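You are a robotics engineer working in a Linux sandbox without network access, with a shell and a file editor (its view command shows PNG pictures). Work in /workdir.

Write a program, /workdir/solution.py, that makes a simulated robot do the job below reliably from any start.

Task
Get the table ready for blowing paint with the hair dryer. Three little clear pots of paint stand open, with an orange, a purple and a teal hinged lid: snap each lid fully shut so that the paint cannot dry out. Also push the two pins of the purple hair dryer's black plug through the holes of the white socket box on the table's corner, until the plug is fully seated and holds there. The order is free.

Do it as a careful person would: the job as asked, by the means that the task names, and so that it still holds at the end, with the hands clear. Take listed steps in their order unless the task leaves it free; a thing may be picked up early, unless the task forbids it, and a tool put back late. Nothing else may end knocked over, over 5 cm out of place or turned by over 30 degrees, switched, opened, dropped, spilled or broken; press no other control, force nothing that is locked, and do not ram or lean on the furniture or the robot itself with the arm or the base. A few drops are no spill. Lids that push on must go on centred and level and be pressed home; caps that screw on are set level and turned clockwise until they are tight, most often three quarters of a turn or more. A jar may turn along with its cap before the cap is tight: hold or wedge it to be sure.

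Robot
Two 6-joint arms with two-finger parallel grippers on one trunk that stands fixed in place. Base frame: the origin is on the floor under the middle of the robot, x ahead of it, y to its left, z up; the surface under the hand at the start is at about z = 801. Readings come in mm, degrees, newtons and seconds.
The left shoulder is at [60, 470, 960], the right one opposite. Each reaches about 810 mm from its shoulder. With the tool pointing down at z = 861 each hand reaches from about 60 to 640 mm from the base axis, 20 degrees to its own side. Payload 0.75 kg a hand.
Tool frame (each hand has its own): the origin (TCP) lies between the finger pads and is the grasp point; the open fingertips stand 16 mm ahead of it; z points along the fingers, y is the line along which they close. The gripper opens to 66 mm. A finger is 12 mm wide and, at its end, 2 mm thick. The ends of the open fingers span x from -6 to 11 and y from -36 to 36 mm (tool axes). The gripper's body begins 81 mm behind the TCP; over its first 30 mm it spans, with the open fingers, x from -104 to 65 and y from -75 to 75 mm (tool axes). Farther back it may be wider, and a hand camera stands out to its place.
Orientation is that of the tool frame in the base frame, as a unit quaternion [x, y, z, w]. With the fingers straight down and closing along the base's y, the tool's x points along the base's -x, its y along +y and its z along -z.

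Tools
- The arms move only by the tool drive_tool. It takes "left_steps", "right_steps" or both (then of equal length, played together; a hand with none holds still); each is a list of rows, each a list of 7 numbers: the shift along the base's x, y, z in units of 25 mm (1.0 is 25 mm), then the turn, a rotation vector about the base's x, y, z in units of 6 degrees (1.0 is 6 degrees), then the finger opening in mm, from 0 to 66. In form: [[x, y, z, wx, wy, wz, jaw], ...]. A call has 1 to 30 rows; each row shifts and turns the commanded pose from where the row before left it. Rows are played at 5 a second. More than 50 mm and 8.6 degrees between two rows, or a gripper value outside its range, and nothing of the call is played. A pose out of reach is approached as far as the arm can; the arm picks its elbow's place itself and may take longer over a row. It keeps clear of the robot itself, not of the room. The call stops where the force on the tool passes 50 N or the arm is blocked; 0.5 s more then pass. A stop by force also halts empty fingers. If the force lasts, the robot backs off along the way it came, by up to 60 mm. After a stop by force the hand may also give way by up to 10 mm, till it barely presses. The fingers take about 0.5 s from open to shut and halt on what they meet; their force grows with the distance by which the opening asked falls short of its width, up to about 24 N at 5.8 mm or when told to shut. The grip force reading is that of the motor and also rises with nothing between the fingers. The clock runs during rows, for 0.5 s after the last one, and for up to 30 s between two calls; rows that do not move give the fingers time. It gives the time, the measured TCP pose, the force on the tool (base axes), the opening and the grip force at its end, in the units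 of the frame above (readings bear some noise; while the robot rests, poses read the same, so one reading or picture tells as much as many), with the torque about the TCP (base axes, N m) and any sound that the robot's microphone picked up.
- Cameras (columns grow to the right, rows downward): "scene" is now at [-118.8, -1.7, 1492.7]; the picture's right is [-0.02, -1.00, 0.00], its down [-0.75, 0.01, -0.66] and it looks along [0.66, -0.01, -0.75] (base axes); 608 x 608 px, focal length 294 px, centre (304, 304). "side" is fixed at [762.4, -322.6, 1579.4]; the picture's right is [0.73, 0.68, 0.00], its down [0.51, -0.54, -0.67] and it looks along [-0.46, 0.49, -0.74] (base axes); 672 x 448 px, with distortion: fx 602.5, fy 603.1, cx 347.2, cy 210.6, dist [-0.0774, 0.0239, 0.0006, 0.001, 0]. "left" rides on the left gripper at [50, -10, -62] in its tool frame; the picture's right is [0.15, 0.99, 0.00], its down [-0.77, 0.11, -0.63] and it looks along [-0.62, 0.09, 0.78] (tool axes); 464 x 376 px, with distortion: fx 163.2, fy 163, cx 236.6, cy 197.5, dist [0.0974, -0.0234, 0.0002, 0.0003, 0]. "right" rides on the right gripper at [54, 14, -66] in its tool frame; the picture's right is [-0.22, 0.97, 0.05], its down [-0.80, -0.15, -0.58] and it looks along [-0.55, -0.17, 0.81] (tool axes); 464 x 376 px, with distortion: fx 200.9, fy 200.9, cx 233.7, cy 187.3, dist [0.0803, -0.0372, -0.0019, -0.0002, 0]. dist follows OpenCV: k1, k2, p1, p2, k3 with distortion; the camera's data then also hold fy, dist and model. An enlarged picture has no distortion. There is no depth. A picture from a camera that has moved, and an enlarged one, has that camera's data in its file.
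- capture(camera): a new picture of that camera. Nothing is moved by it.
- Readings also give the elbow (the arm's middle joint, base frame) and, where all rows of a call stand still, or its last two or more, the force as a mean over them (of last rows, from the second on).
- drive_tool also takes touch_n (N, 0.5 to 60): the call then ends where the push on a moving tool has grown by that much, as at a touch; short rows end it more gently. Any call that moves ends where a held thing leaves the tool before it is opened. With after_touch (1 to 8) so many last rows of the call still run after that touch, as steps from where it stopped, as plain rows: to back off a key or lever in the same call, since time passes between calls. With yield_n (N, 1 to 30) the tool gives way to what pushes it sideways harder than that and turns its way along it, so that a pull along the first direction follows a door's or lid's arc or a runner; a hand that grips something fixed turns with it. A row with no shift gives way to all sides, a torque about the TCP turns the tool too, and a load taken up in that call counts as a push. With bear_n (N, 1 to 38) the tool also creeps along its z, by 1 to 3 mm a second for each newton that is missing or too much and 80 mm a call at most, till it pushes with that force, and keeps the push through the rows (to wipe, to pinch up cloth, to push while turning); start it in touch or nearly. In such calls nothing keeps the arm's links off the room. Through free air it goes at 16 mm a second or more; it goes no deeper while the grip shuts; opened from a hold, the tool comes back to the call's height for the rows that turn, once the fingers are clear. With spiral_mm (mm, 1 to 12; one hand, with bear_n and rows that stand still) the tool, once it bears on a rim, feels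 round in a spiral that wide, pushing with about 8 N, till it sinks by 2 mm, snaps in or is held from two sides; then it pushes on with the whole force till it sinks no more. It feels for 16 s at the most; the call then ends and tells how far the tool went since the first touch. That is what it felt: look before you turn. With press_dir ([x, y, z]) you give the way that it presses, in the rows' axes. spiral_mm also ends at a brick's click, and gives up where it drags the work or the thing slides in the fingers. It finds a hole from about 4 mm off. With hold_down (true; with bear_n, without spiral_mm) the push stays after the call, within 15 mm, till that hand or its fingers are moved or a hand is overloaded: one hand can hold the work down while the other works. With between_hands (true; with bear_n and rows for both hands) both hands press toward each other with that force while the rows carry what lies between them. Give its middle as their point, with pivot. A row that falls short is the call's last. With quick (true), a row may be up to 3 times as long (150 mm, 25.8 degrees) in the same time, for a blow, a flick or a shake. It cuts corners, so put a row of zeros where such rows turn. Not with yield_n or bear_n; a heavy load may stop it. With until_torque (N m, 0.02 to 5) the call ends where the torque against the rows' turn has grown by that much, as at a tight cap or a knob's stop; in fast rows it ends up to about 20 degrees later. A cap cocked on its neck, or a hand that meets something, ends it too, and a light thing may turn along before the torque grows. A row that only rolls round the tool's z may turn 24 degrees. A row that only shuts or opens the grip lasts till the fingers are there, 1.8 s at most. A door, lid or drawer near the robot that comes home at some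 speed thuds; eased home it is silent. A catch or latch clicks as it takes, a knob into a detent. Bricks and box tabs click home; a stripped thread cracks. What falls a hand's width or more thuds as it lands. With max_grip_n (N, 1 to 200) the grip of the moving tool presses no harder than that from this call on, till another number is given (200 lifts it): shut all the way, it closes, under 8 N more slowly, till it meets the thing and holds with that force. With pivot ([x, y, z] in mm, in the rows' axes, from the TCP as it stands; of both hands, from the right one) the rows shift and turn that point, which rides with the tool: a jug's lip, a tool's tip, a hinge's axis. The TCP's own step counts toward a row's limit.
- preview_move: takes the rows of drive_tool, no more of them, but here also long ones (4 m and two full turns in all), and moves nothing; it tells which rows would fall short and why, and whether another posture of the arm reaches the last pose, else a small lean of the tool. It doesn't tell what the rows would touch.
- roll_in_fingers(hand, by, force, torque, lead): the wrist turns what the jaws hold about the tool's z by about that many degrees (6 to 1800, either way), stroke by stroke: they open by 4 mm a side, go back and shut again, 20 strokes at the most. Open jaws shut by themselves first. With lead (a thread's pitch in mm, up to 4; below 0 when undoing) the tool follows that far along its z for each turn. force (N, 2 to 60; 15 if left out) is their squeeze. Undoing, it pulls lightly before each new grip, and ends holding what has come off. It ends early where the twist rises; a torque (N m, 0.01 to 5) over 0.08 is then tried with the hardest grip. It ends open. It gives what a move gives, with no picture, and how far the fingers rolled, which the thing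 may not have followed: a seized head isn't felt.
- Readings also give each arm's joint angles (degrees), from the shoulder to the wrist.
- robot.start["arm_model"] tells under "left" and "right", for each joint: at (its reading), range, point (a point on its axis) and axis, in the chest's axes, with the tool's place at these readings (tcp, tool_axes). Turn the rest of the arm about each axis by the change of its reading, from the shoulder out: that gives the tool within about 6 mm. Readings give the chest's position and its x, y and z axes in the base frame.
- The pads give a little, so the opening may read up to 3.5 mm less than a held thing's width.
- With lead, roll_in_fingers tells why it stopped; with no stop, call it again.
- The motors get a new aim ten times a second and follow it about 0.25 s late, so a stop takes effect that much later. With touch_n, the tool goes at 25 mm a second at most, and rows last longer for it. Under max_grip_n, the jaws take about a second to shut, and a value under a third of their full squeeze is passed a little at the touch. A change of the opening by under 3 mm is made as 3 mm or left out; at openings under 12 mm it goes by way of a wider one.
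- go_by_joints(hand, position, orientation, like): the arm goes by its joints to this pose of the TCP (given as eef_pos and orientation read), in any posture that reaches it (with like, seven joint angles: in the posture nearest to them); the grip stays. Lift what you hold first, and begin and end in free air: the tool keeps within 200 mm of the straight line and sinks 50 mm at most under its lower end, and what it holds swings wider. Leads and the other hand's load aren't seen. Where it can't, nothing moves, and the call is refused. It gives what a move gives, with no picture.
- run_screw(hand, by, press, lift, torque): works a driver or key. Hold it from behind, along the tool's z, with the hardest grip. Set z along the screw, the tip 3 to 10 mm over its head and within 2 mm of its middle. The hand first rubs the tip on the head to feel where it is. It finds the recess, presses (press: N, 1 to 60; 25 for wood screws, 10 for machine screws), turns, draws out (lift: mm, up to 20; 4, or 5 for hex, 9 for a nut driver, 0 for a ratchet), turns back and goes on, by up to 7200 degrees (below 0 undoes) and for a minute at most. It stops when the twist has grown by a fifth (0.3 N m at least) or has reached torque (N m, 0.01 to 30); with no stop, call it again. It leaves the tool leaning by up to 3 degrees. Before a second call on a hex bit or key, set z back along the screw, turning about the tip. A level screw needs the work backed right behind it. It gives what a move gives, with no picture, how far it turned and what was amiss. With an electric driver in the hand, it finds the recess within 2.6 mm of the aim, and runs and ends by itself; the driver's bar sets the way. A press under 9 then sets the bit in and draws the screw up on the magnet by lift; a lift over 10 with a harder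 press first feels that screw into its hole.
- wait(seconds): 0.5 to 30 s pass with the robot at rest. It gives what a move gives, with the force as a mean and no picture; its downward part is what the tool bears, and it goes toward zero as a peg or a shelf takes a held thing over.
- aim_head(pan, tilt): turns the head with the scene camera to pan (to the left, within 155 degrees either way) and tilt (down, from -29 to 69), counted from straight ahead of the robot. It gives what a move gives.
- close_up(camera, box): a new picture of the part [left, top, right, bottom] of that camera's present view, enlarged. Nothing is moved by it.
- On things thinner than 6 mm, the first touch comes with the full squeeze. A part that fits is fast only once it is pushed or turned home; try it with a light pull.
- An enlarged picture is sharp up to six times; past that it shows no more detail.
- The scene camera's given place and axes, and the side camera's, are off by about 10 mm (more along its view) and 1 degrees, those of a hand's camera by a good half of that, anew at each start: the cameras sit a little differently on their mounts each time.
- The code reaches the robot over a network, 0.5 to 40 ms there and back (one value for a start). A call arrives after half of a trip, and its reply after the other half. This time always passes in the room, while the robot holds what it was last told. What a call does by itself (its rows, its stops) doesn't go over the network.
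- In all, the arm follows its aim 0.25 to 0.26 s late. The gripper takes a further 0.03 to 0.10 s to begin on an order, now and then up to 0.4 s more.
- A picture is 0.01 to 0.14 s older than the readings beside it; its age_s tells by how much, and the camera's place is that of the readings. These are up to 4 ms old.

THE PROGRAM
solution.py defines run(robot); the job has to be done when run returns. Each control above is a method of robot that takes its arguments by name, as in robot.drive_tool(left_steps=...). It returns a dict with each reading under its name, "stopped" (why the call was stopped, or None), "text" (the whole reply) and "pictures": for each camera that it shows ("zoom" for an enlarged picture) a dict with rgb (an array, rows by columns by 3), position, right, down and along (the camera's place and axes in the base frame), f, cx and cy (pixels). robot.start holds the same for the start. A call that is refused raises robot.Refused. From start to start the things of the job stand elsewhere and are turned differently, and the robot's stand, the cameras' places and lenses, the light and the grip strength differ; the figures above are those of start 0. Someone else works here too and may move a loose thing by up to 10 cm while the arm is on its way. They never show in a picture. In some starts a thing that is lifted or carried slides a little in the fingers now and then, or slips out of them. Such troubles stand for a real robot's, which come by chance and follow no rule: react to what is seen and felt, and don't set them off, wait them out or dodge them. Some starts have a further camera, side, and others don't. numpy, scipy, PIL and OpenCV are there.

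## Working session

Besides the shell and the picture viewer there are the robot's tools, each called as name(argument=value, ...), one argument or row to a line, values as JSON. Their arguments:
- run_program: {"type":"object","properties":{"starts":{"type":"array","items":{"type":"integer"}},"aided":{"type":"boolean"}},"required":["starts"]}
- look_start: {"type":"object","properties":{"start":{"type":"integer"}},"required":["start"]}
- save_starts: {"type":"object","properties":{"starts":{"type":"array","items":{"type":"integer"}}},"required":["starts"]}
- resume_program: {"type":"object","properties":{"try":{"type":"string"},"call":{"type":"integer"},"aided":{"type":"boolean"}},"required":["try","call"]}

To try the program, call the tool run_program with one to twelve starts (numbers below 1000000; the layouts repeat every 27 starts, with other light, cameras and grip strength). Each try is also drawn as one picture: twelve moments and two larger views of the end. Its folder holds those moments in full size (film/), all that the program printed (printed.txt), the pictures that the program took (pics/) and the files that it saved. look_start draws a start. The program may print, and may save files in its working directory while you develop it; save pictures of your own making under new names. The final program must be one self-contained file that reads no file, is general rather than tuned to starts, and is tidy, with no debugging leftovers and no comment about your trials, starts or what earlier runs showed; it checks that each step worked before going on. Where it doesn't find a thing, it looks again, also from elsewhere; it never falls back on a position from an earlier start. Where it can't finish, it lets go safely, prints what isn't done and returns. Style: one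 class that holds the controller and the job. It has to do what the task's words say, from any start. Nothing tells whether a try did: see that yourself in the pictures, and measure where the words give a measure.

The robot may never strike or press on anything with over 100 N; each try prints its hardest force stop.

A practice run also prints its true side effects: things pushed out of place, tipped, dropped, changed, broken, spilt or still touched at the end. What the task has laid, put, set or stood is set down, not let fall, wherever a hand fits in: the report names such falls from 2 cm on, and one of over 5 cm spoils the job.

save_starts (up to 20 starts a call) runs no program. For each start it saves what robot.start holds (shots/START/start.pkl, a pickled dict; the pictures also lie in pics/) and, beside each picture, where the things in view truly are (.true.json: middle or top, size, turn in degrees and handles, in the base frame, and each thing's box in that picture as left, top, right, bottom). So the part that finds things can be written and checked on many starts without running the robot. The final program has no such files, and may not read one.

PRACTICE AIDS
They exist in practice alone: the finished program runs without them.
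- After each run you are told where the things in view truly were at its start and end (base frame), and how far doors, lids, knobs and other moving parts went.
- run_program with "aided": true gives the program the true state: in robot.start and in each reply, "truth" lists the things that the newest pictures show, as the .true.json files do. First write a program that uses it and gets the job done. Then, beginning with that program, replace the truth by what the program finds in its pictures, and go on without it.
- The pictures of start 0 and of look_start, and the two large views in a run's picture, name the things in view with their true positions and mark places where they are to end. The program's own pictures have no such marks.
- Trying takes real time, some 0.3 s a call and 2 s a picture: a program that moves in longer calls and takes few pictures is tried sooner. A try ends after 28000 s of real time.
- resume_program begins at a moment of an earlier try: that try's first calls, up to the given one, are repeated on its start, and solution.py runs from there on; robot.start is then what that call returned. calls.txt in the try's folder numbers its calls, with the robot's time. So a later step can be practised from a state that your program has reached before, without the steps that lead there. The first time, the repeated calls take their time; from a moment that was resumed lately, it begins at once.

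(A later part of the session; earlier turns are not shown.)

View /workdir/pics/m.png

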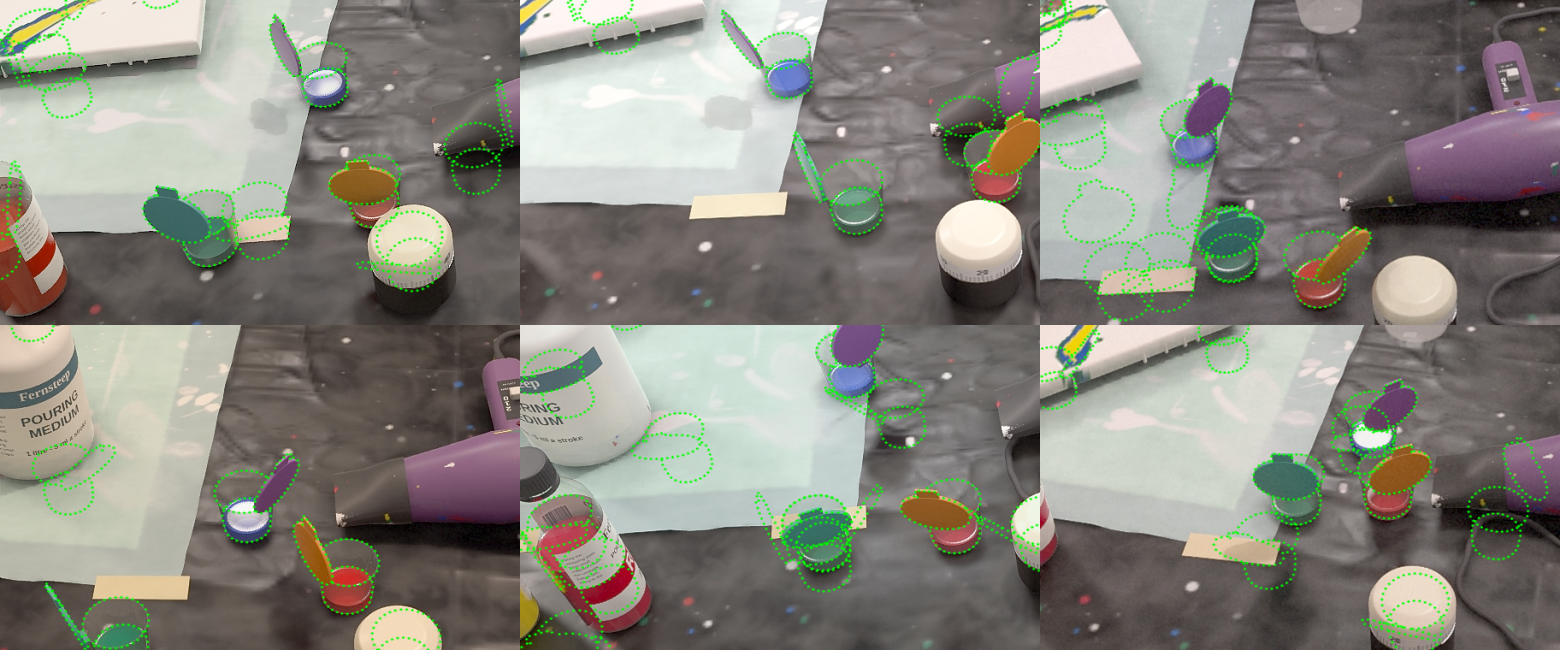

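```bash
cd /workdir && ls -la . dev && cat dev/p1_vision.py
```

```text
.:
total 48
drwxr-xr-x  7 agent agent 4096 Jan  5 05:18 .
drwxr-xr-x 22 root  root  4096 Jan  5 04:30 ..
drwxr-xr-x  2 agent agent 4096 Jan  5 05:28 dev
-rw-r--r--  1 agent agent 1052 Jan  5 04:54 mont.py
drwxr-xr-x  2 agent agent 4096 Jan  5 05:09 pics
drwxr-xr-x 12 agent agent 4096 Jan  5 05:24 runs
drwxr-xr-x 40 agent agent 4096 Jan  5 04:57 shots
-rw-r--r--  1 agent agent 4828 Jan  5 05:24 solution.py
drwxr-xr-x  3 agent agent 4096 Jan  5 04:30 start0
-rw-r--r--  1 agent agent  900 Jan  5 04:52 summ.py

dev:
total 140
drwxr-xr-x 2 agent agent  4096 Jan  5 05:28 .
drwxr-xr-x 7 agent agent  4096 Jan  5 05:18 ..
-rw-r--r-- 1 agent agent   894 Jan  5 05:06 a1.py
-rw-r--r-- 1 agent agent  1538 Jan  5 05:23 a10.py
-rw-r--r-- 1 agent agent   875 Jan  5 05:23 a11.py
-rw-r--r-- 1 agent agent  1218 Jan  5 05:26 a12.py
-rw-r--r-- 1 agent agent  1633 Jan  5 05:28 a13.py
-rw-r--r-- 1 agent agent  2275 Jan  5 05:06 a2.py
-rw-r--r-- 1 agent agent  1543 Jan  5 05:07 a3.py
-rw-r--r-- 1 agent agent  1901 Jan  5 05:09 a4.py
-rw-r--r-- 1 agent agent  1038 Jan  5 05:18 a5.py
-rw-r--r-- 1 agent agent   920 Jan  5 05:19 a6.py
-rw-r--r-- 1 agent agent  1164 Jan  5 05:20 a7.py
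-rw-r--r-- 1 agent agent  1175 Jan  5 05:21 a8.py
-rw-r--r-- 1 agent agent   191 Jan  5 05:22 a9.py
-rw-r--r-- 1 agent agent  3536 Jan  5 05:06 base.py
-rw-r--r-- 1 agent agent   457 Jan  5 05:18 cache_006_start1.pkl
-rw-r--r-- 1 agent agent   457 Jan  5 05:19 cache_006_start11.pkl
-rw-r--r-- 1 agent agent   457 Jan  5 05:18 cache_006_start2.pkl
-rw-r--r-- 1 agent agent   457 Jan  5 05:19 cache_006_start3.pkl
-rw-r--r-- 1 agent agent   457 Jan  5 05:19 cache_006_start4.pkl
-rw-r--r-- 1 agent agent   457 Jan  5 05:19 cache_006_start8.pkl
-rw-r--r-- 1 agent agent  1468 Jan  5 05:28 dv.py
-rw-r--r-- 1 agent agent   877 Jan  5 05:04 e1.py
-rw-r--r-- 1 agent agent  1793 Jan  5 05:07 e2.py
-rw-r--r-- 1 agent agent  1292 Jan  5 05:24 e3.py
-rw-r--r-- 1 agent agent   732 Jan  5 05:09 ld.py
-rw-r--r-- 1 agent agent 17441 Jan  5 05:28 p1_vision.py
-rw-r--r-- 1 agent agent  2678 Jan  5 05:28 p2_find.py
-rw-r--r-- 1 agent agent  4816 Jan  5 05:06 vis.py
"""Snap the lids of three paint pots shut and push the hair dryer's plug into the table socket.

Lengths are in mm and angles in degrees. A pose is a 4 x 4 matrix in the base frame.

Things are found by fitting the outlines of simple solids to enlarged pictures. The head camera
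gives rough places. All fine work is measured with the working hand's own camera, which is first
calibrated on that hand's fingertips, so that the errors of the arm's readings cancel out.
"""
from itertools import product
from types import SimpleNamespace

import cv2
import numpy as np
from numpy.lib.stride_tricks import sliding_window_view
from numpy.linalg import inv, norm
from scipy.ndimage import correlate1d
from scipy.optimize import least_squares
from scipy.spatial import ConvexHull
from scipy.spatial.transform import Rotation


# ---------------------------------------------------------------- geometry

def unit(v):
    v = np.asarray(v, float)
    return v / np.maximum(norm(v, axis=-1, keepdims=True), 1e-12)


def shift(x=0.0, y=0.0, z=0.0):
    pose = np.eye(4)
    pose[:3, 3] = x, y, z
    return pose


def turn(x=0.0, y=0.0, z=0.0):
    """The pose that turns by this rotation vector."""
    pose = np.eye(4)
    pose[:3, :3] = cv2.Rodrigues(np.radians([x, y, z]))[0]
    return pose


def placed(pose, point):
    """The same orientation with its origin at the point."""
    return shift(*(point - pose[:3, 3])) @ pose


def nudged(pose, change):
    """The pose shifted by change[:3] and turned in place by change[3:6], in base axes."""
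    return placed(turn(*change[3:6]) @ pose, pose[:3, 3] + change[:3])


def apply(pose, points):
    return np.asarray(points, float) @ pose[:3, :3].T + pose[:3, 3]


def turn_between(start, end):
    return Rotation.from_matrix(end[:3, :3] @ start[:3, :3].T).as_rotvec(degrees=True)


def heading(v):
    return np.degrees(np.arctan2(v[1], v[0]))


def tilt(pose):
    return np.degrees(np.arccos(np.clip(pose[2, 2], -1, 1)))


def wrap(angle):
    return (angle + 180) % 360 - 180


# ---------------------------------------------------------------- shapes

# How a solid stands out from what is round it: in any way, darker, lighter, or by a dark line.
ANY, DARK, LIGHT, LINE = range(4)


def solid(corners, radius=0.0, look=ANY, opaque=True):
    """A convex solid: the hull of the corners, grown by the radius."""
    corners = np.array(corners, float).reshape(-1, 3)
    faces = np.unique(ConvexHull(corners).equations.round(5), axis=0) if opaque else None
    return SimpleNamespace(corners=corners, radius=radius, look=look, faces=faces)


def block(xs, ys, zs, radius=0.0, **more):
    spans = [(low + radius, high - radius) for low, high in (xs, ys, zs)]
    return solid(list(product(*spans)), radius, **more)


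def ring(radius, x=0.0, z=0.0, count=40):
    a = np.linspace(0, 2 * np.pi, count, endpoint=False)
    return np.stack([x + radius * np.cos(a), radius * np.sin(a), z + 0 * a], 1)


# Socket: origin between the holes, x along them, z up.
SOCKET_HEIGHT = 45
SOCKET_MARKS = [solid(ring(24.8, count=80), look=LINE, opaque=False)] + [
    solid(ring(2.6, x), look=DARK, opaque=False) for x in (-9.5, 9.5)]
SOCKET_PLATE = block((-41.8, 41.8), (-41.8, 41.8), (-8, 0), 2, look=LIGHT)
SOCKET_BOX = block((-44, 44), (-44, 44), (-SOCKET_HEIGHT, -5), 4)

# Plug: origin in the middle of its body, x along the pins' row, z up, the cord towards -y.
PLUG_HALF = np.array([18.0, 20.0, 12.0])
PIN_LENGTH = 19
PLUG_BODY = block(*[(-half, half) for half in PLUG_HALF], 5.3)
PLUG_SLEEVE = solid(apply(shift(z=2.4) @ turn(x=90), [ring(5.5, z=z, count=16) for z in (20, 34.5)]))
PLUG_PINS = [solid([(x, 0, -12), (x, 0, -29)], 2, opaque=False) for x in (-9.5, 9.5)]

# Pot: origin in the middle of its rim, z up, the hinge towards -x. Lid: origin on the hinge.
POT_HEIGHT = 40
HINGE = shift(-26.7, 0, 1)
POT_RIM = solid(ring(23.5), opaque=False)
POT_PAINT = solid([ring(18.5, z=-39), ring(19.6, z=-27.4)])
LID_DISC = solid([ring(24.9, 26.7, -0.2), ring(24.9, 26.7, 2.4)])
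LID_TAB = block((50, 59.8), (-7.5, 7.5), (0.4, 2.4))

# Finger: tool axes, with y counted outwards from its pad.
FINGERTIP = np.array([3.5, 0.0, 16.0])
FINGER_CORNERS = np.array([(x + dx * back, y + dy * back, 16 - back) for back in (0, 62)
                           for x, dx in ((8.4, 0.22), (-1.35, -0.32))
                           for y, dy in ((0.1, 0.085), (1.5, 0.42))])
FINGERS = {side: solid(FINGER_CORNERS * [1, side, 1], look=DARK) for side in (-1, 1)}


def socket_parts(pose):
    return [(part, pose) for part in [SOCKET_PLATE, SOCKET_BOX] + SOCKET_MARKS]


def plug_parts(pose):
    return [(part, pose) for part in [PLUG_BODY, PLUG_SLEEVE] + PLUG_PINS]


def lid_pose(pot, angle):
    return pot @ HINGE @ turn(y=-angle)


def pot_parts(pose, angle):
    lid = lid_pose(pose, angle)
    return [(LID_DISC, lid), (LID_TAB, lid), (POT_PAINT, pose), (POT_RIM, pose)]


def finger_parts(tool, opening):
    return [(part, tool @ shift(y=side * opening / 2)) for side, part in FINGERS.items()]


def rim_of(part, eye, spacing):
    """Points along the outline that a solid shows to the eye, and the outline's direction there."""
    rays = part.corners - eye
    ahead = unit(rays.mean(0))
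    across = unit(np.cross(ahead, np.eye(3)[np.argmin(abs(ahead))]))
    flat = rays @ np.stack([across, np.cross(ahead, across)], 1) / (rays @ ahead)[:, None]
    hull = part.corners[cv2.convexHull(flat.astype(np.float32), returnPoints=False).ravel()]
    if part.radius:
        after = unit(np.cross(np.roll(hull, -1, 0) - hull, hull - eye))
        before = np.roll(after, 1, 0)
        bulge = unit(before + after + np.cross(after - before, unit(hull - eye)))
        arcs = unit(np.stack([before, before + bulge, bulge, bulge + after, after], 1))
        hull = (hull[:, None] + part.radius * arcs).reshape(-1, 3)
    sides = np.roll(hull, -1, 0) - hull
    lengths = norm(np.cross(sides, unit(hull - eye)), axis=1)
    ends = np.cumsum(lengths)
    count = max(12, int(ends[-1] / spacing))
    along = (np.arange(count) + 0.5) * ends[-1] / count
    i = np.searchsorted(ends, along)
    return hull[i] + sides[i] * (1 - (ends[i] - along) / lengths[i])[:, None], unit(sides[i])


def hidden_by(part, pose, eye, points, margin=0.0):
    """Tells for each point whether the solid, grown by the margin, lies between it and the eye."""
    back = inv(pose)
    normals, offsets = part.faces[:, :3], part.faces[:, 3] - part.radius - margin
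    start, end = apply(back, eye) @ normals.T + offsets, apply(back, points) @ normals.T + offsets
    crossing = start / np.where(start == end, 1e-9, start - end)
    enter = np.where(start >= end, crossing, 0).max(1).clip(0)
    leave = np.where(start < end, crossing, 1).min(1).clip(None, 1)
    return enter < leave


# ---------------------------------------------------------------- pictures

def camera_pose(picture):
    pose = shift(*picture["position"])
    axes = np.stack([picture[name] for name in ("right", "down", "along")], 1)
    pose[:3, :3] = Rotation.from_matrix(axes).as_matrix()
    return pose


def colour_cast(rgb):
    """The colour that grey things have in this picture."""
    pixels = cv2.blur(rgb, (5, 5))[::4, ::4].reshape(-1, 3).astype(np.float32)
    pixels = pixels[(pixels.min(1) > 15) & (pixels.max(1) < 130)]
    return np.median(pixels / pixels.mean(1, keepdims=True), 0)


def make_view(picture, pose, cast=1.0, blockers=()):
    """An enlarged picture with its camera's pose and the solids that may stand in its way."""
    rgb = picture["rgb"]
    smooth = cv2.GaussianBlur(rgb.astype(np.float32), (0, 0), 1.0)
    soft = np.log(smooth + 25)
    grain = np.median(abs(np.diff(soft[::3], 2, axis=1)))
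    hsv = cv2.cvtColor(smooth / cast / 255, cv2.COLOR_RGB2HSV)
    return SimpleNamespace(rgb=rgb, hsv=hsv, soft=soft, faint=np.hypot(0.015, 4 * grain), f=picture["f"],
                           centre=np.array([picture["cx"], picture["cy"]]) - 0.5,
                           pose=pose, eye=pose[:3, 3], blockers=list(blockers))


def project(view, points):
    local = (np.asarray(points, float) - view.eye) @ view.pose[:3, :3]
    return view.centre + view.f * local[..., :2] / np.maximum(local[..., 2:], 1.0)


def sight(view, pixels):
    """The rays through pixels, one unit deep."""
    flat = (np.asarray(pixels, float) - view.centre) / view.f
    return flat @ view.pose[:3, :2].T + view.pose[:3, 2]


def on_level(view, pixels, z):
    rays = sight(view, pixels)
    return view.eye + rays * (z - view.eye[2]) / rays[..., 2:]


def pixels_per_mm(view, point):
    return view.f / ((point - view.eye) @ view.pose[:3, 2])


def in_frame(view, pixels):
    return ((pixels > 3) & (pixels < np.array(view.rgb.shape[1::-1]) - 4)).all(-1)


def sample(image, pixels):
    grid = pixels.reshape(len(pixels), -1, 2).astype(np.float32)
    values = cv2.remap(image, grid, None, cv2.INTER_LINEAR, borderMode=cv2.BORDER_REPLICATE)
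    return values.reshape(pixels.shape[:-1] + image.shape[2:])


def outline(view, parts, spacing=1.5):
    """The unhidden outline points of placed solids, with their pixels and outward normals."""
    columns = []
    for index, (part, pose) in enumerate(parts):
        local, way = rim_of(part, apply(inv(pose), view.eye), spacing)
        columns.append((local, apply(pose, local), apply(pose, local + 0.1 * way),
                        np.full(len(local), index), np.full(len(local), part.look)))
    local, points, onward, owner, look = map(np.concatenate, zip(*columns))
    shown = np.ones(len(points), bool)
    for index, (part, pose) in enumerate(parts):
        if part.faces is not None:
            shown &= (owner == index) | ~hidden_by(part, pose, view.eye, points, 0.2)
    for part, pose in view.blockers:
        shown &= ~hidden_by(part, pose, view.eye, points, 0.8)
    pixels = project(view, points)
    normals = unit(project(view, onward) - pixels)[:, ::-1] * [1, -1]
    return SimpleNamespace(local=local[shown], pixels=pixels[shown], normals=normals[shown],
                           owner=owner[shown], look=look[shown])


def sharpness_filters(across, along=0):
    """An odd and an even filter that answer to steps and thin lines, but not to smooth shading."""
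    bell = np.exp(-0.5 * (across / 1.9) ** 2 - 0.5 * (along / 3) ** 2)
    odd, even = bell * np.sin(0.9 * across), bell * np.cos(0.9 * across)
    odd -= across * bell * (odd * across).sum() / (bell * across ** 2).sum()
    even -= bell * even.sum() / bell.sum()
    return 6.4 * odd / bell.sum(), 3.1 * even / bell.sum()


def edges_near(view, line, reach):
    """For each outline point, the offsets along its normal of the best edges and their strength."""
    steps = np.arange(-reach - 6, reach + 7.0)
    pixels = line.pixels[:, None] + steps[:, None] * line.normals[:, None]
    sideways = line.normals[:, None, ::-1] * [1, -1]
    colour = np.mean([sample(view.soft, pixels + k * sideways) for k in np.linspace(-4, 4, 6)], 0)
    grey = colour.mean(-1)
    slope = correlate1d(grey, [-0.5, 0, 0.5], 1)
    kernels = sharpness_filters(np.arange(-5, 6.0))
    sharp = np.sqrt(sum(correlate1d(colour, kernel, 1) ** 2 for kernel in kernels).mean(-1))
    response = np.choose(line.look[:, None],
                         [sharp, slope, -slope, correlate1d(grey, [0.5, 0, -1, 0, 0.5], 1)])
    a, b, c = response[:, 5:-7], response[:, 6:-6], response[:, 7:-5]
    peaks = np.where((b > a) & (b >= c) & in_frame(view, pixels[:, 6:-6]), b.clip(0), 0)
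    offsets = steps[6:-6] + (0.5 * (a - c) / np.minimum(a + c - 2 * b, -1e-9)).clip(-1, 1)
    best = np.argsort(-peaks, 1)[:, :5]
    power = np.take_along_axis(peaks, best, 1) ** 2
    return np.take_along_axis(offsets, best, 1), power / (power + view.faint ** 2)


def fit(view, parts_of, guess, spread, extra=(), reach_mm=3.0):
    """Moves a model until its outline lies on the picture's edges.

    parts_of(pose, *extra) gives the model's solids. spread tells how far the guess may be off:
    three shifts, three turns, then the extra values. The score is the share of the unhidden
    outline that lies on an edge.
    """
    def parts_at(change):
        return parts_of(nudged(guess, change), *(np.array(extra) + change[6:]))

    change, prior = np.zeros(len(spread)), np.diag(1 / np.square(spread, dtype=float))
    score, count = 0.0, 0
    widest = np.clip(reach_mm * pixels_per_mm(view, guess[:3, 3]), 5, 30)
    for reach in np.geomspace(widest, 3, 4).round():
        line = outline(view, parts_at(change))
        count = in_frame(view, line.pixels).sum()
        if count < 12:
            score = 0.0
            break
        slopes = []
        for step in np.eye(len(change)):
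            poses = np.array([pose for _, pose in parts_at(change + 0.02 * step)])[line.owner]
            moved = np.einsum("nij,nj->ni", poses[:, :3, :3], line.local) + poses[:, :3, 3]
            slopes.append(((project(view, moved) - line.pixels) * line.normals).sum(1) / 0.02)
        slopes = np.stack(slopes, 1)
        offsets, strength = edges_near(view, line, reach)
        step = np.zeros(len(change))
        for width in np.geomspace(reach / 2, max(reach / 6, 1.0), 8):
            misses = offsets - (slopes @ step)[:, None]
            belief = strength * np.exp(-0.5 * (misses / width) ** 2)
            total = belief.sum(1)
            weighted = slopes.T * total / (total + 0.2) / (2 * width) ** 2
            miss = (belief * misses).sum(1) / (total + 1e-12)
            step += np.linalg.solve(weighted @ slopes + prior,
                                    weighted @ miss - prior @ (change + step))
        change += step
        score = belief.max(1).sum() / max(count, 0.7 * len(line.pixels), 30)
    return SimpleNamespace(pose=nudged(guess, change), extra=np.array(extra) + change[6:],
                           score=score, count=count)


def edge_maps(view, cell):
    """For 12 directions, how sharp an edge runs through or beside each cell of the picture."""
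    xs, ys = np.meshgrid(np.arange(-7, 8), np.arange(-7, 8))
    grey, maps = view.soft.mean(-1), []
    for angle in np.arange(12) * np.pi / 12:
        c, s = np.cos(angle), np.sin(angle)
        kernels = sharpness_filters(xs * c + ys * s, ys * c - xs * s)
        maps.append(sum(cv2.filter2D(grey, -1, kernel) ** 2 for kernel in kernels))
    maps = np.array(maps)
    strongest = maps.max(0) + 1e-12
    maps = (maps / strongest) ** 2 * strongest / (strongest + view.faint ** 2)
    disc = cv2.getStructuringElement(cv2.MORPH_ELLIPSE, (cell | 1, cell | 1))
    return np.array([cv2.GaussianBlur(cv2.dilate(m, disc), (0, 0), 0.5 * cell)[::cell, ::cell]
                     for m in maps.astype(np.float32)])


def inner_pixels(view, parts):
    """Pixels spread over the unhidden inside of the first solid."""
    part, pose = parts[0]
    middle = part.corners.mean(0)
    rim = rim_of(part, apply(inv(pose), view.eye), 8.0)[0] - middle
    points = apply(pose, middle + np.concatenate([0.45 * rim[::2], 0.8 * rim]))
    for blocker, place in view.blockers:
        points = points[~hidden_by(blocker, place, view.eye, points, 0.8)]
    return project(view, points)


def search(view, parts_of, material, guesses, radius, keep):
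    """Slides each guess, a pose and its extra values, across the picture by up to the radius.

    Returns the moved guesses with most edges under their outline and most material inside.
    """
    scale = np.median([pixels_per_mm(view, guess[0][:3, 3]) for guess in guesses])
    cell = max(2, round(1.3 * scale))
    span = int(radius * scale / cell) + 1
    size = 2 * span + 1
    maps = np.concatenate([edge_maps(view, cell), material[None, ::cell, ::cell]])
    windows = sliding_window_view(np.pad(maps, ((0, 0), (size, size), (size, size))),
                                  (size, size), (1, 2))

    def total(layer, pixels):
        cells = np.round(pixels / cell).astype(int) + size - span
        cells = cells.clip(0, np.array(windows.shape[2:0:-1]) - 1)
        return windows[layer, cells[:, 1], cells[:, 0]].sum(0)

    ranked = []
    for pose, *extra in guesses:
        parts = parts_of(pose, *extra)
        line, inside = outline(view, parts, 3.0), inner_pixels(view, parts)
        if len(line.pixels) < 12 or len(inside) < 5:
            continue
        ways = np.round(heading(line.normals.T) / 15).astype(int) % 12
        votes = total(ways, line.pixels) / (len(ways) + 8) * total(12, inside) / len(inside)
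        row, column = np.unravel_index(votes.argmax(), votes.shape)
        pixel = project(view, pose[:3, 3]) + cell * (np.array([column, row]) - span)
        point = view.eye + sight(view, pixel) * view.f / pixels_per_mm(view, pose[:3, 3])
        ranked.append((votes.max(), (placed(pose, point), *extra)))
    ranked.sort(key=lambda entry: -entry[0])
    return [guess for _, guess in ranked[:keep]]


def locate(view, parts_of, material, guesses, radius, spread, keep=12):
    """Searches round the guesses and fits the best ones. Returns the fits, best first."""
    fits = []
    for pose, *extra in search(view, parts_of, material, guesses, radius, keep):
        found = fit(view, parts_of, pose, spread, extra)
        inside = inner_pixels(view, parts_of(found.pose, *found.extra))
        if len(inside) >= 5:
            found.score *= (sample(material, inside) * in_frame(view, inside)).mean()
            fits.append(found)
    return sorted(fits, key=lambda found: -found.score)
```

```bash
cd /workdir && cat dev/p2_find.py && cat dev/base.py && cat dev/dv.py && cat dev/ld.py && cat dev/e3.py
```

```text
# ---------------------------------------------------------------- finding things

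LID_HUES = {"orange": (16, 48), "teal": (163, 205), "purple": (252, 320)}


def ramp(value, zero, one):
    return np.clip((value - zero) / (one - zero), 0, 1).astype(np.float32)


def coloured(view, hues=(0, 360)):
    """For each pixel, how surely it has a clear colour within these hues."""
    hue, saturation, value = cv2.split(view.hsv)
    half = (hues[1] - hues[0]) / 2
    return (ramp(abs(wrap(hue - hues[0] - half)), half + 8, half) * ramp(saturation, 0.12, 0.22)
            * ramp(saturation * value, 0.02, 0.045))


def white(view):
    _, saturation, value = cv2.split(view.hsv)
    return ramp(saturation, 0.3, 0.2) * ramp(value / np.percentile(value, 99.5), 0.35, 0.6)


def plain_grey(view):
    """For each pixel, how surely it lies on a smooth surface that has no colour and is not white."""
    _, saturation, value = cv2.split(view.hsv)
    grey = view.soft.mean(-1)
    detail = cv2.GaussianBlur(abs(grey - cv2.GaussianBlur(grey, (0, 0), 2.0)), (0, 0), 2.0)
    return (ramp(saturation * value / (value + 0.1), 0.25, 0.15) * ramp(detail, 0.08, 0.03)
            * ramp(value, 1.1, 0.7))


def blobs(view, mask, z):
    """The patches of a mask, each with its points on the level z and its area in mm^2."""
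    count, labels = cv2.connectedComponents(mask.astype(np.uint8))
    rows, columns = np.nonzero(labels)
    points, owner = on_level(view, np.stack([columns, rows], 1), z), labels[rows, columns]
    patches = []
    for label in range(1, count):
        own = points[owner == label]
        middle = own.mean(0)
        patches.append(SimpleNamespace(points=own, middle=middle,
                                       area=len(own) / pixels_per_mm(view, middle) ** 2))
    return patches


def upright(points, yaws):
    return [shift(*point) @ turn(z=yaw) for point in points for yaw in yaws]


def along_sight(view, point, steps):
    """The point, moved away from the camera by each of the steps."""
    return [point + step * unit(point - view.eye) for step in steps]


def find_socket(view, poses, radius, lean):
    return locate(view, socket_parts, white(view), [(pose,) for pose in poses], radius,
                  [10, 10, 10, lean, lean, 8])


def find_pot(view, colour, poses, angles, radius, lean):
    return locate(view, pot_parts, coloured(view, LID_HUES[colour]), list(product(poses, angles)),
                  radius, [10, 10, 10, lean, lean, 10, 10], keep=16)


def find_plug(view, poses, radius, keep=16):
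    return locate(view, plug_parts, plain_grey(view), [(pose,) for pose in poses], radius,
                  [8, 8, 8, 5, 5, 10], keep)
import numpy as np, time, pickle, cv2
from scipy.spatial.transform import Rotation as Rot
def unit(v):
    v=np.asarray(v,float); return v/np.linalg.norm(v)
def camR(p): return np.array([p['right'],p['down'],p['along']]).T
def proj(p,X):
    d=(np.asarray(X,float)-p['position'])@camR(p); x=d[...,0]/d[...,2]; y=d[...,1]/d[...,2]
    if 'dist' in p:
        k1,k2,p1,p2,k3=p['dist']; r=x*x+y*y; s=1+k1*r+k2*r*r+k3*r**3
        x,y=x*s+2*p1*x*y+p2*(r+2*x*x),y*s+p1*(r+2*y*y)+2*p2*x*y
    return np.stack([p['cx']+p['f']*x,p['cy']+p.get('fy',p['f'])*y],-1)
DOWN=np.diag([-1.,1,-1])
def ori(yaw=0,lean=0,toward=0):
    "tool down, turned by yaw, fingers leaning by lean toward azimuth"
    a=np.radians(toward)
    return Rot.from_rotvec(np.radians(lean)*np.array([np.sin(a),-np.cos(a),0])).as_matrix()@Rot.from_euler('z',yaw,degrees=True).as_matrix()@DOWN
class B:
    def __init__(s,robot):
        s.r=robot; s.st=dict(robot.start); s.log=[]; s.jaw={h:float(np.clip(s.st[h+'_opening'],0,66)) for h in('left','right')}
        s.T={}; s.upd(robot.start)
        s.cam=dict(robot.start['pictures']); s.mount={}
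        for h in ('left','right'):
            if h not in s.cam: s.cam[h]=robot.capture(camera=h)['pictures'][h]
            p,R=s.pose(h); c=s.cam[h]; s.mount[h]=(R.T@(c['position']-p),R.T@camR(c))
        s.log.append(dict(tag='start',st=robot.start))
    def upd(s,r):
        s.st.update(r)
        for t in r.get('truth',[]): s.T[t['name']]=t
        return r
    def pose(s,h): return np.array(s.st[h+'_eef_pos']),Rot.from_quat(s.st[h+'_orientation']).as_matrix()
    def step(s,h,d,w=(0,0,0),jaw=None,mm=25,deg=7,hold=0,**k):
        if jaw is not None: s.jaw[h]=jaw
        d=np.asarray(d,float); w=np.asarray(w,float)
        n=int(max(1,np.ceil(np.linalg.norm(d)/mm),np.ceil(np.linalg.norm(w)/deg)))
        rows=[[*(d/25/n),*(w/6/n),s.jaw[h]]]*n+[[0,0,0,0,0,0,s.jaw[h]]]*hold
        while rows:
            r=s.upd(s.r.drive_tool(**{h+'_steps':[[float(x) for x in q] for q in rows[:30]]},**k)); rows=rows[30:]
            if r['stopped']: print('STOP',r['stopped']); break
        return r
    def move(s,h,p,R=None,fix=0,**k):
        for i in range(1+fix):
            p0,R0=s.pose(h)
            w=np.zeros(3) if R is None else Rot.from_matrix(R@R0.T).as_rotvec(degrees=True)
            r=s.step(h,np.array(p)-p0,w,**k)
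        return r
    def view(s,c):
        v=dict(s.cam[c])
        if c in s.mount:
            p,R=s.pose(c); v['position']=p+R@s.mount[c][0]; M=R@s.mount[c][1]; v['right'],v['down'],v['along']=M.T
        return v
    def keep(s,tag,c,r,key):
        s.upd(r); p=r['pictures'][key]
        s.log.append(dict(tag=tag,cam=c,pic=p,st={k:v for k,v in s.st.items() if k not in('pictures','truth','arm_model','text')},T=dict(s.T)))
        return p
    def shot(s,c,tag=''):
        p=s.keep(tag,c,s.r.capture(camera=c),c)
        if c not in s.mount: s.cam[c]=p
        return p
    def zoom(s,c,X,rad,tag=''):
        v=s.view(c); u=proj(v,X); H,W=v['rgb'].shape[:2]
        w=v['f']*rad/((np.array(X)-v['position'])@v['along']); w=min(w,H/2); wx=w*W/H
        u=np.clip(u,[wx,w],[W-wx,H-w])
        return s.keep(tag,c,s.r.close_up(camera=c,box=[int(u[0]-wx),int(u[1]-w),int(u[0]+wx),int(u[1]+w)]),'zoom')
    def look(s,h,X,R,dist,**k):
        "put the hand camera so that X is on its axis (a bit above) at dist"
        mp,mR=s.mount[h]; ray=R@mR@unit([0,-0.15,1])
        return s.move(h,np.array(X)-ray*dist-R@mp,R,hold=2,**k)
    def save(s): pickle.dump(s.log,open('log.pkl','wb'))
from ld import *
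import time
exec(open('/workdir/dev/p1_vision.py').read()+open('/workdir/dev/p2_find.py').read())
def tool(st,h):
    T=shift(*st[h+'_eef_pos']); T[:3,:3]=Rotation.from_quat(st[h+'_orientation']).as_matrix(); return T
def draw(v,parts,im=None,col=(0,255,0),gamma=0.6,sp=1.5):
    if im is None: im=(255*(v.rgb[...,::-1]/255.)**gamma).astype(np.uint8).copy()
    if parts:
      for p in outline(v,parts,sp).pixels:
        if np.abs(p).max()<5000: cv2.circle(im,(int(p[0]*16),int(p[1]*16)),14,col,-1,cv2.LINE_AA,4)
    return im
def mounts(r,L):
    import os
    f=r+'/mounts.pkl'; f='/workdir/dev/cache_'+r.split('/')[-1]+'.pkl'
    if os.path.exists(f): return pickle.load(open(f,'rb'))
    import a4; M={}
    for h in ('left','right'):
        es=[e for e in L if e['tag']=='fing' and e['cam']==h]
        q=a4.calib(es,h,np.array([5.75,-4,1.4,.22,.42,.32,.085,.08,0]))[0]; q[0]-=2.65
        C=inv(tool(es[0]['st'],h))@camera_pose(es[0]['pic'])
        M[h]=inv(shift(*q[:3])@shift(*C[:3,3])@turn(*q[3:6])@shift(*-C[:3,3]))@C
    pickle.dump(M,open(f,'wb')); return M
def hview(e,M,L):
    h=e['cam']; cast=colour_cast(L[0]['st']['pictures'][h]['rgb'])
    if h not in M: return make_view(e['pic'],camera_pose(e['pic']),cast)
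    T=tool(e['st'],h); return make_view(e['pic'],T@M[h],cast,finger_parts(T,e['st'][h+'_opening']))
def tpot(t):
    a=t['axis']; return shift(*t['pivot'])@turn(z=np.degrees(np.arctan2(a[0],-a[1])))@inv(HINGE),t['now']
import sys,pickle,glob; sys.path[:0]=['/workdir','/workdir/dev']
import numpy as np, cv2
from mont import mont
np.set_printoptions(precision=2,suppress=True,linewidth=200)
def runs(pat): return sorted(glob.glob(f'/workdir/runs/{pat}'),key=lambda s:(s.split('/')[-1][:3],int(s.split('start')[-1].split('_')[0])))
def load(r): return pickle.load(open(r+'/log.pkl','rb'))
def bgr(e): return e['pic']['rgb'][...,::-1].copy()
if __name__=='__main__':
    pat,tags,cols,w,g=sys.argv[1:6]; ims=[];lab=[]
    for r in runs(pat):
        for i,e in enumerate(load(r)):
            if e['tag'] in tags.split(','): ims.append(bgr(e)); lab.append(r.split('start')[-1]+' '+str(i))
    mont(ims,cols=int(cols),w=int(w),gamma=float(g),labels=lab)
def run(robot):
    b=B(robot); rng=np.random.default_rng(0); D=[]
    def st(h,d,w=(0,0,0),**k):
        r=b.step(h,d,w,**k); D.append((h,np.array(d,float),np.array(w,float),k,{a:x for a,x in r.items() if a not in('pictures','truth')})); return r
    h='right'
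    st(h,[0,0,0],hold=2)
    st(h,np.array([380,-230,930])-b.pose(h)[0],hold=2,jaw=0)
    for i in range(3): st(h,[0,0,0],hold=4)
    for ax in range(3):
        e=np.eye(3)[ax]
        for s in [3]*7+[-3]*14+[3]*7: st(h,s*e,hold=2)
    for ax in range(3):
        e=np.eye(3)[ax]
        for s in [1]*4+[-1]*8+[1]*4: st(h,[0,0,0],s*e,hold=2)
    for i in range(8):
        d=rng.normal(0,25,3)*[1,1,.5]; w=rng.normal(0,10,3); st(h,d,w,hold=2); st(h,-d,-w,hold=2)
    S=np.array(b.T['table socket']['centre'])+[0,25,50]
    st(h,S-b.pose(h)[0],hold=2)
    def show(r): print(r['stopped'],r['t'],r['right_eef_pos'],r['right_wrist_force'],[l for l in r['text'].split('\n') if not l.startswith(('left','right','t:','chest','head'))])
    show(st(h,[0,0,0],hold=2))
    show(st(h,[0,0,-60],mm=4,touch_n=6)); show(st(h,[0,0,0],hold=2))
    show(st(h,[0,0,0],hold=10,bear_n=15)); show(st(h,[0,0,0],hold=2))
    for i in range(8): show(st(h,[0,0,-3],hold=2))
    show(st(h,[0,0,60],hold=2))
    b.log.append(dict(tag='D',D=D)); b.save()
```

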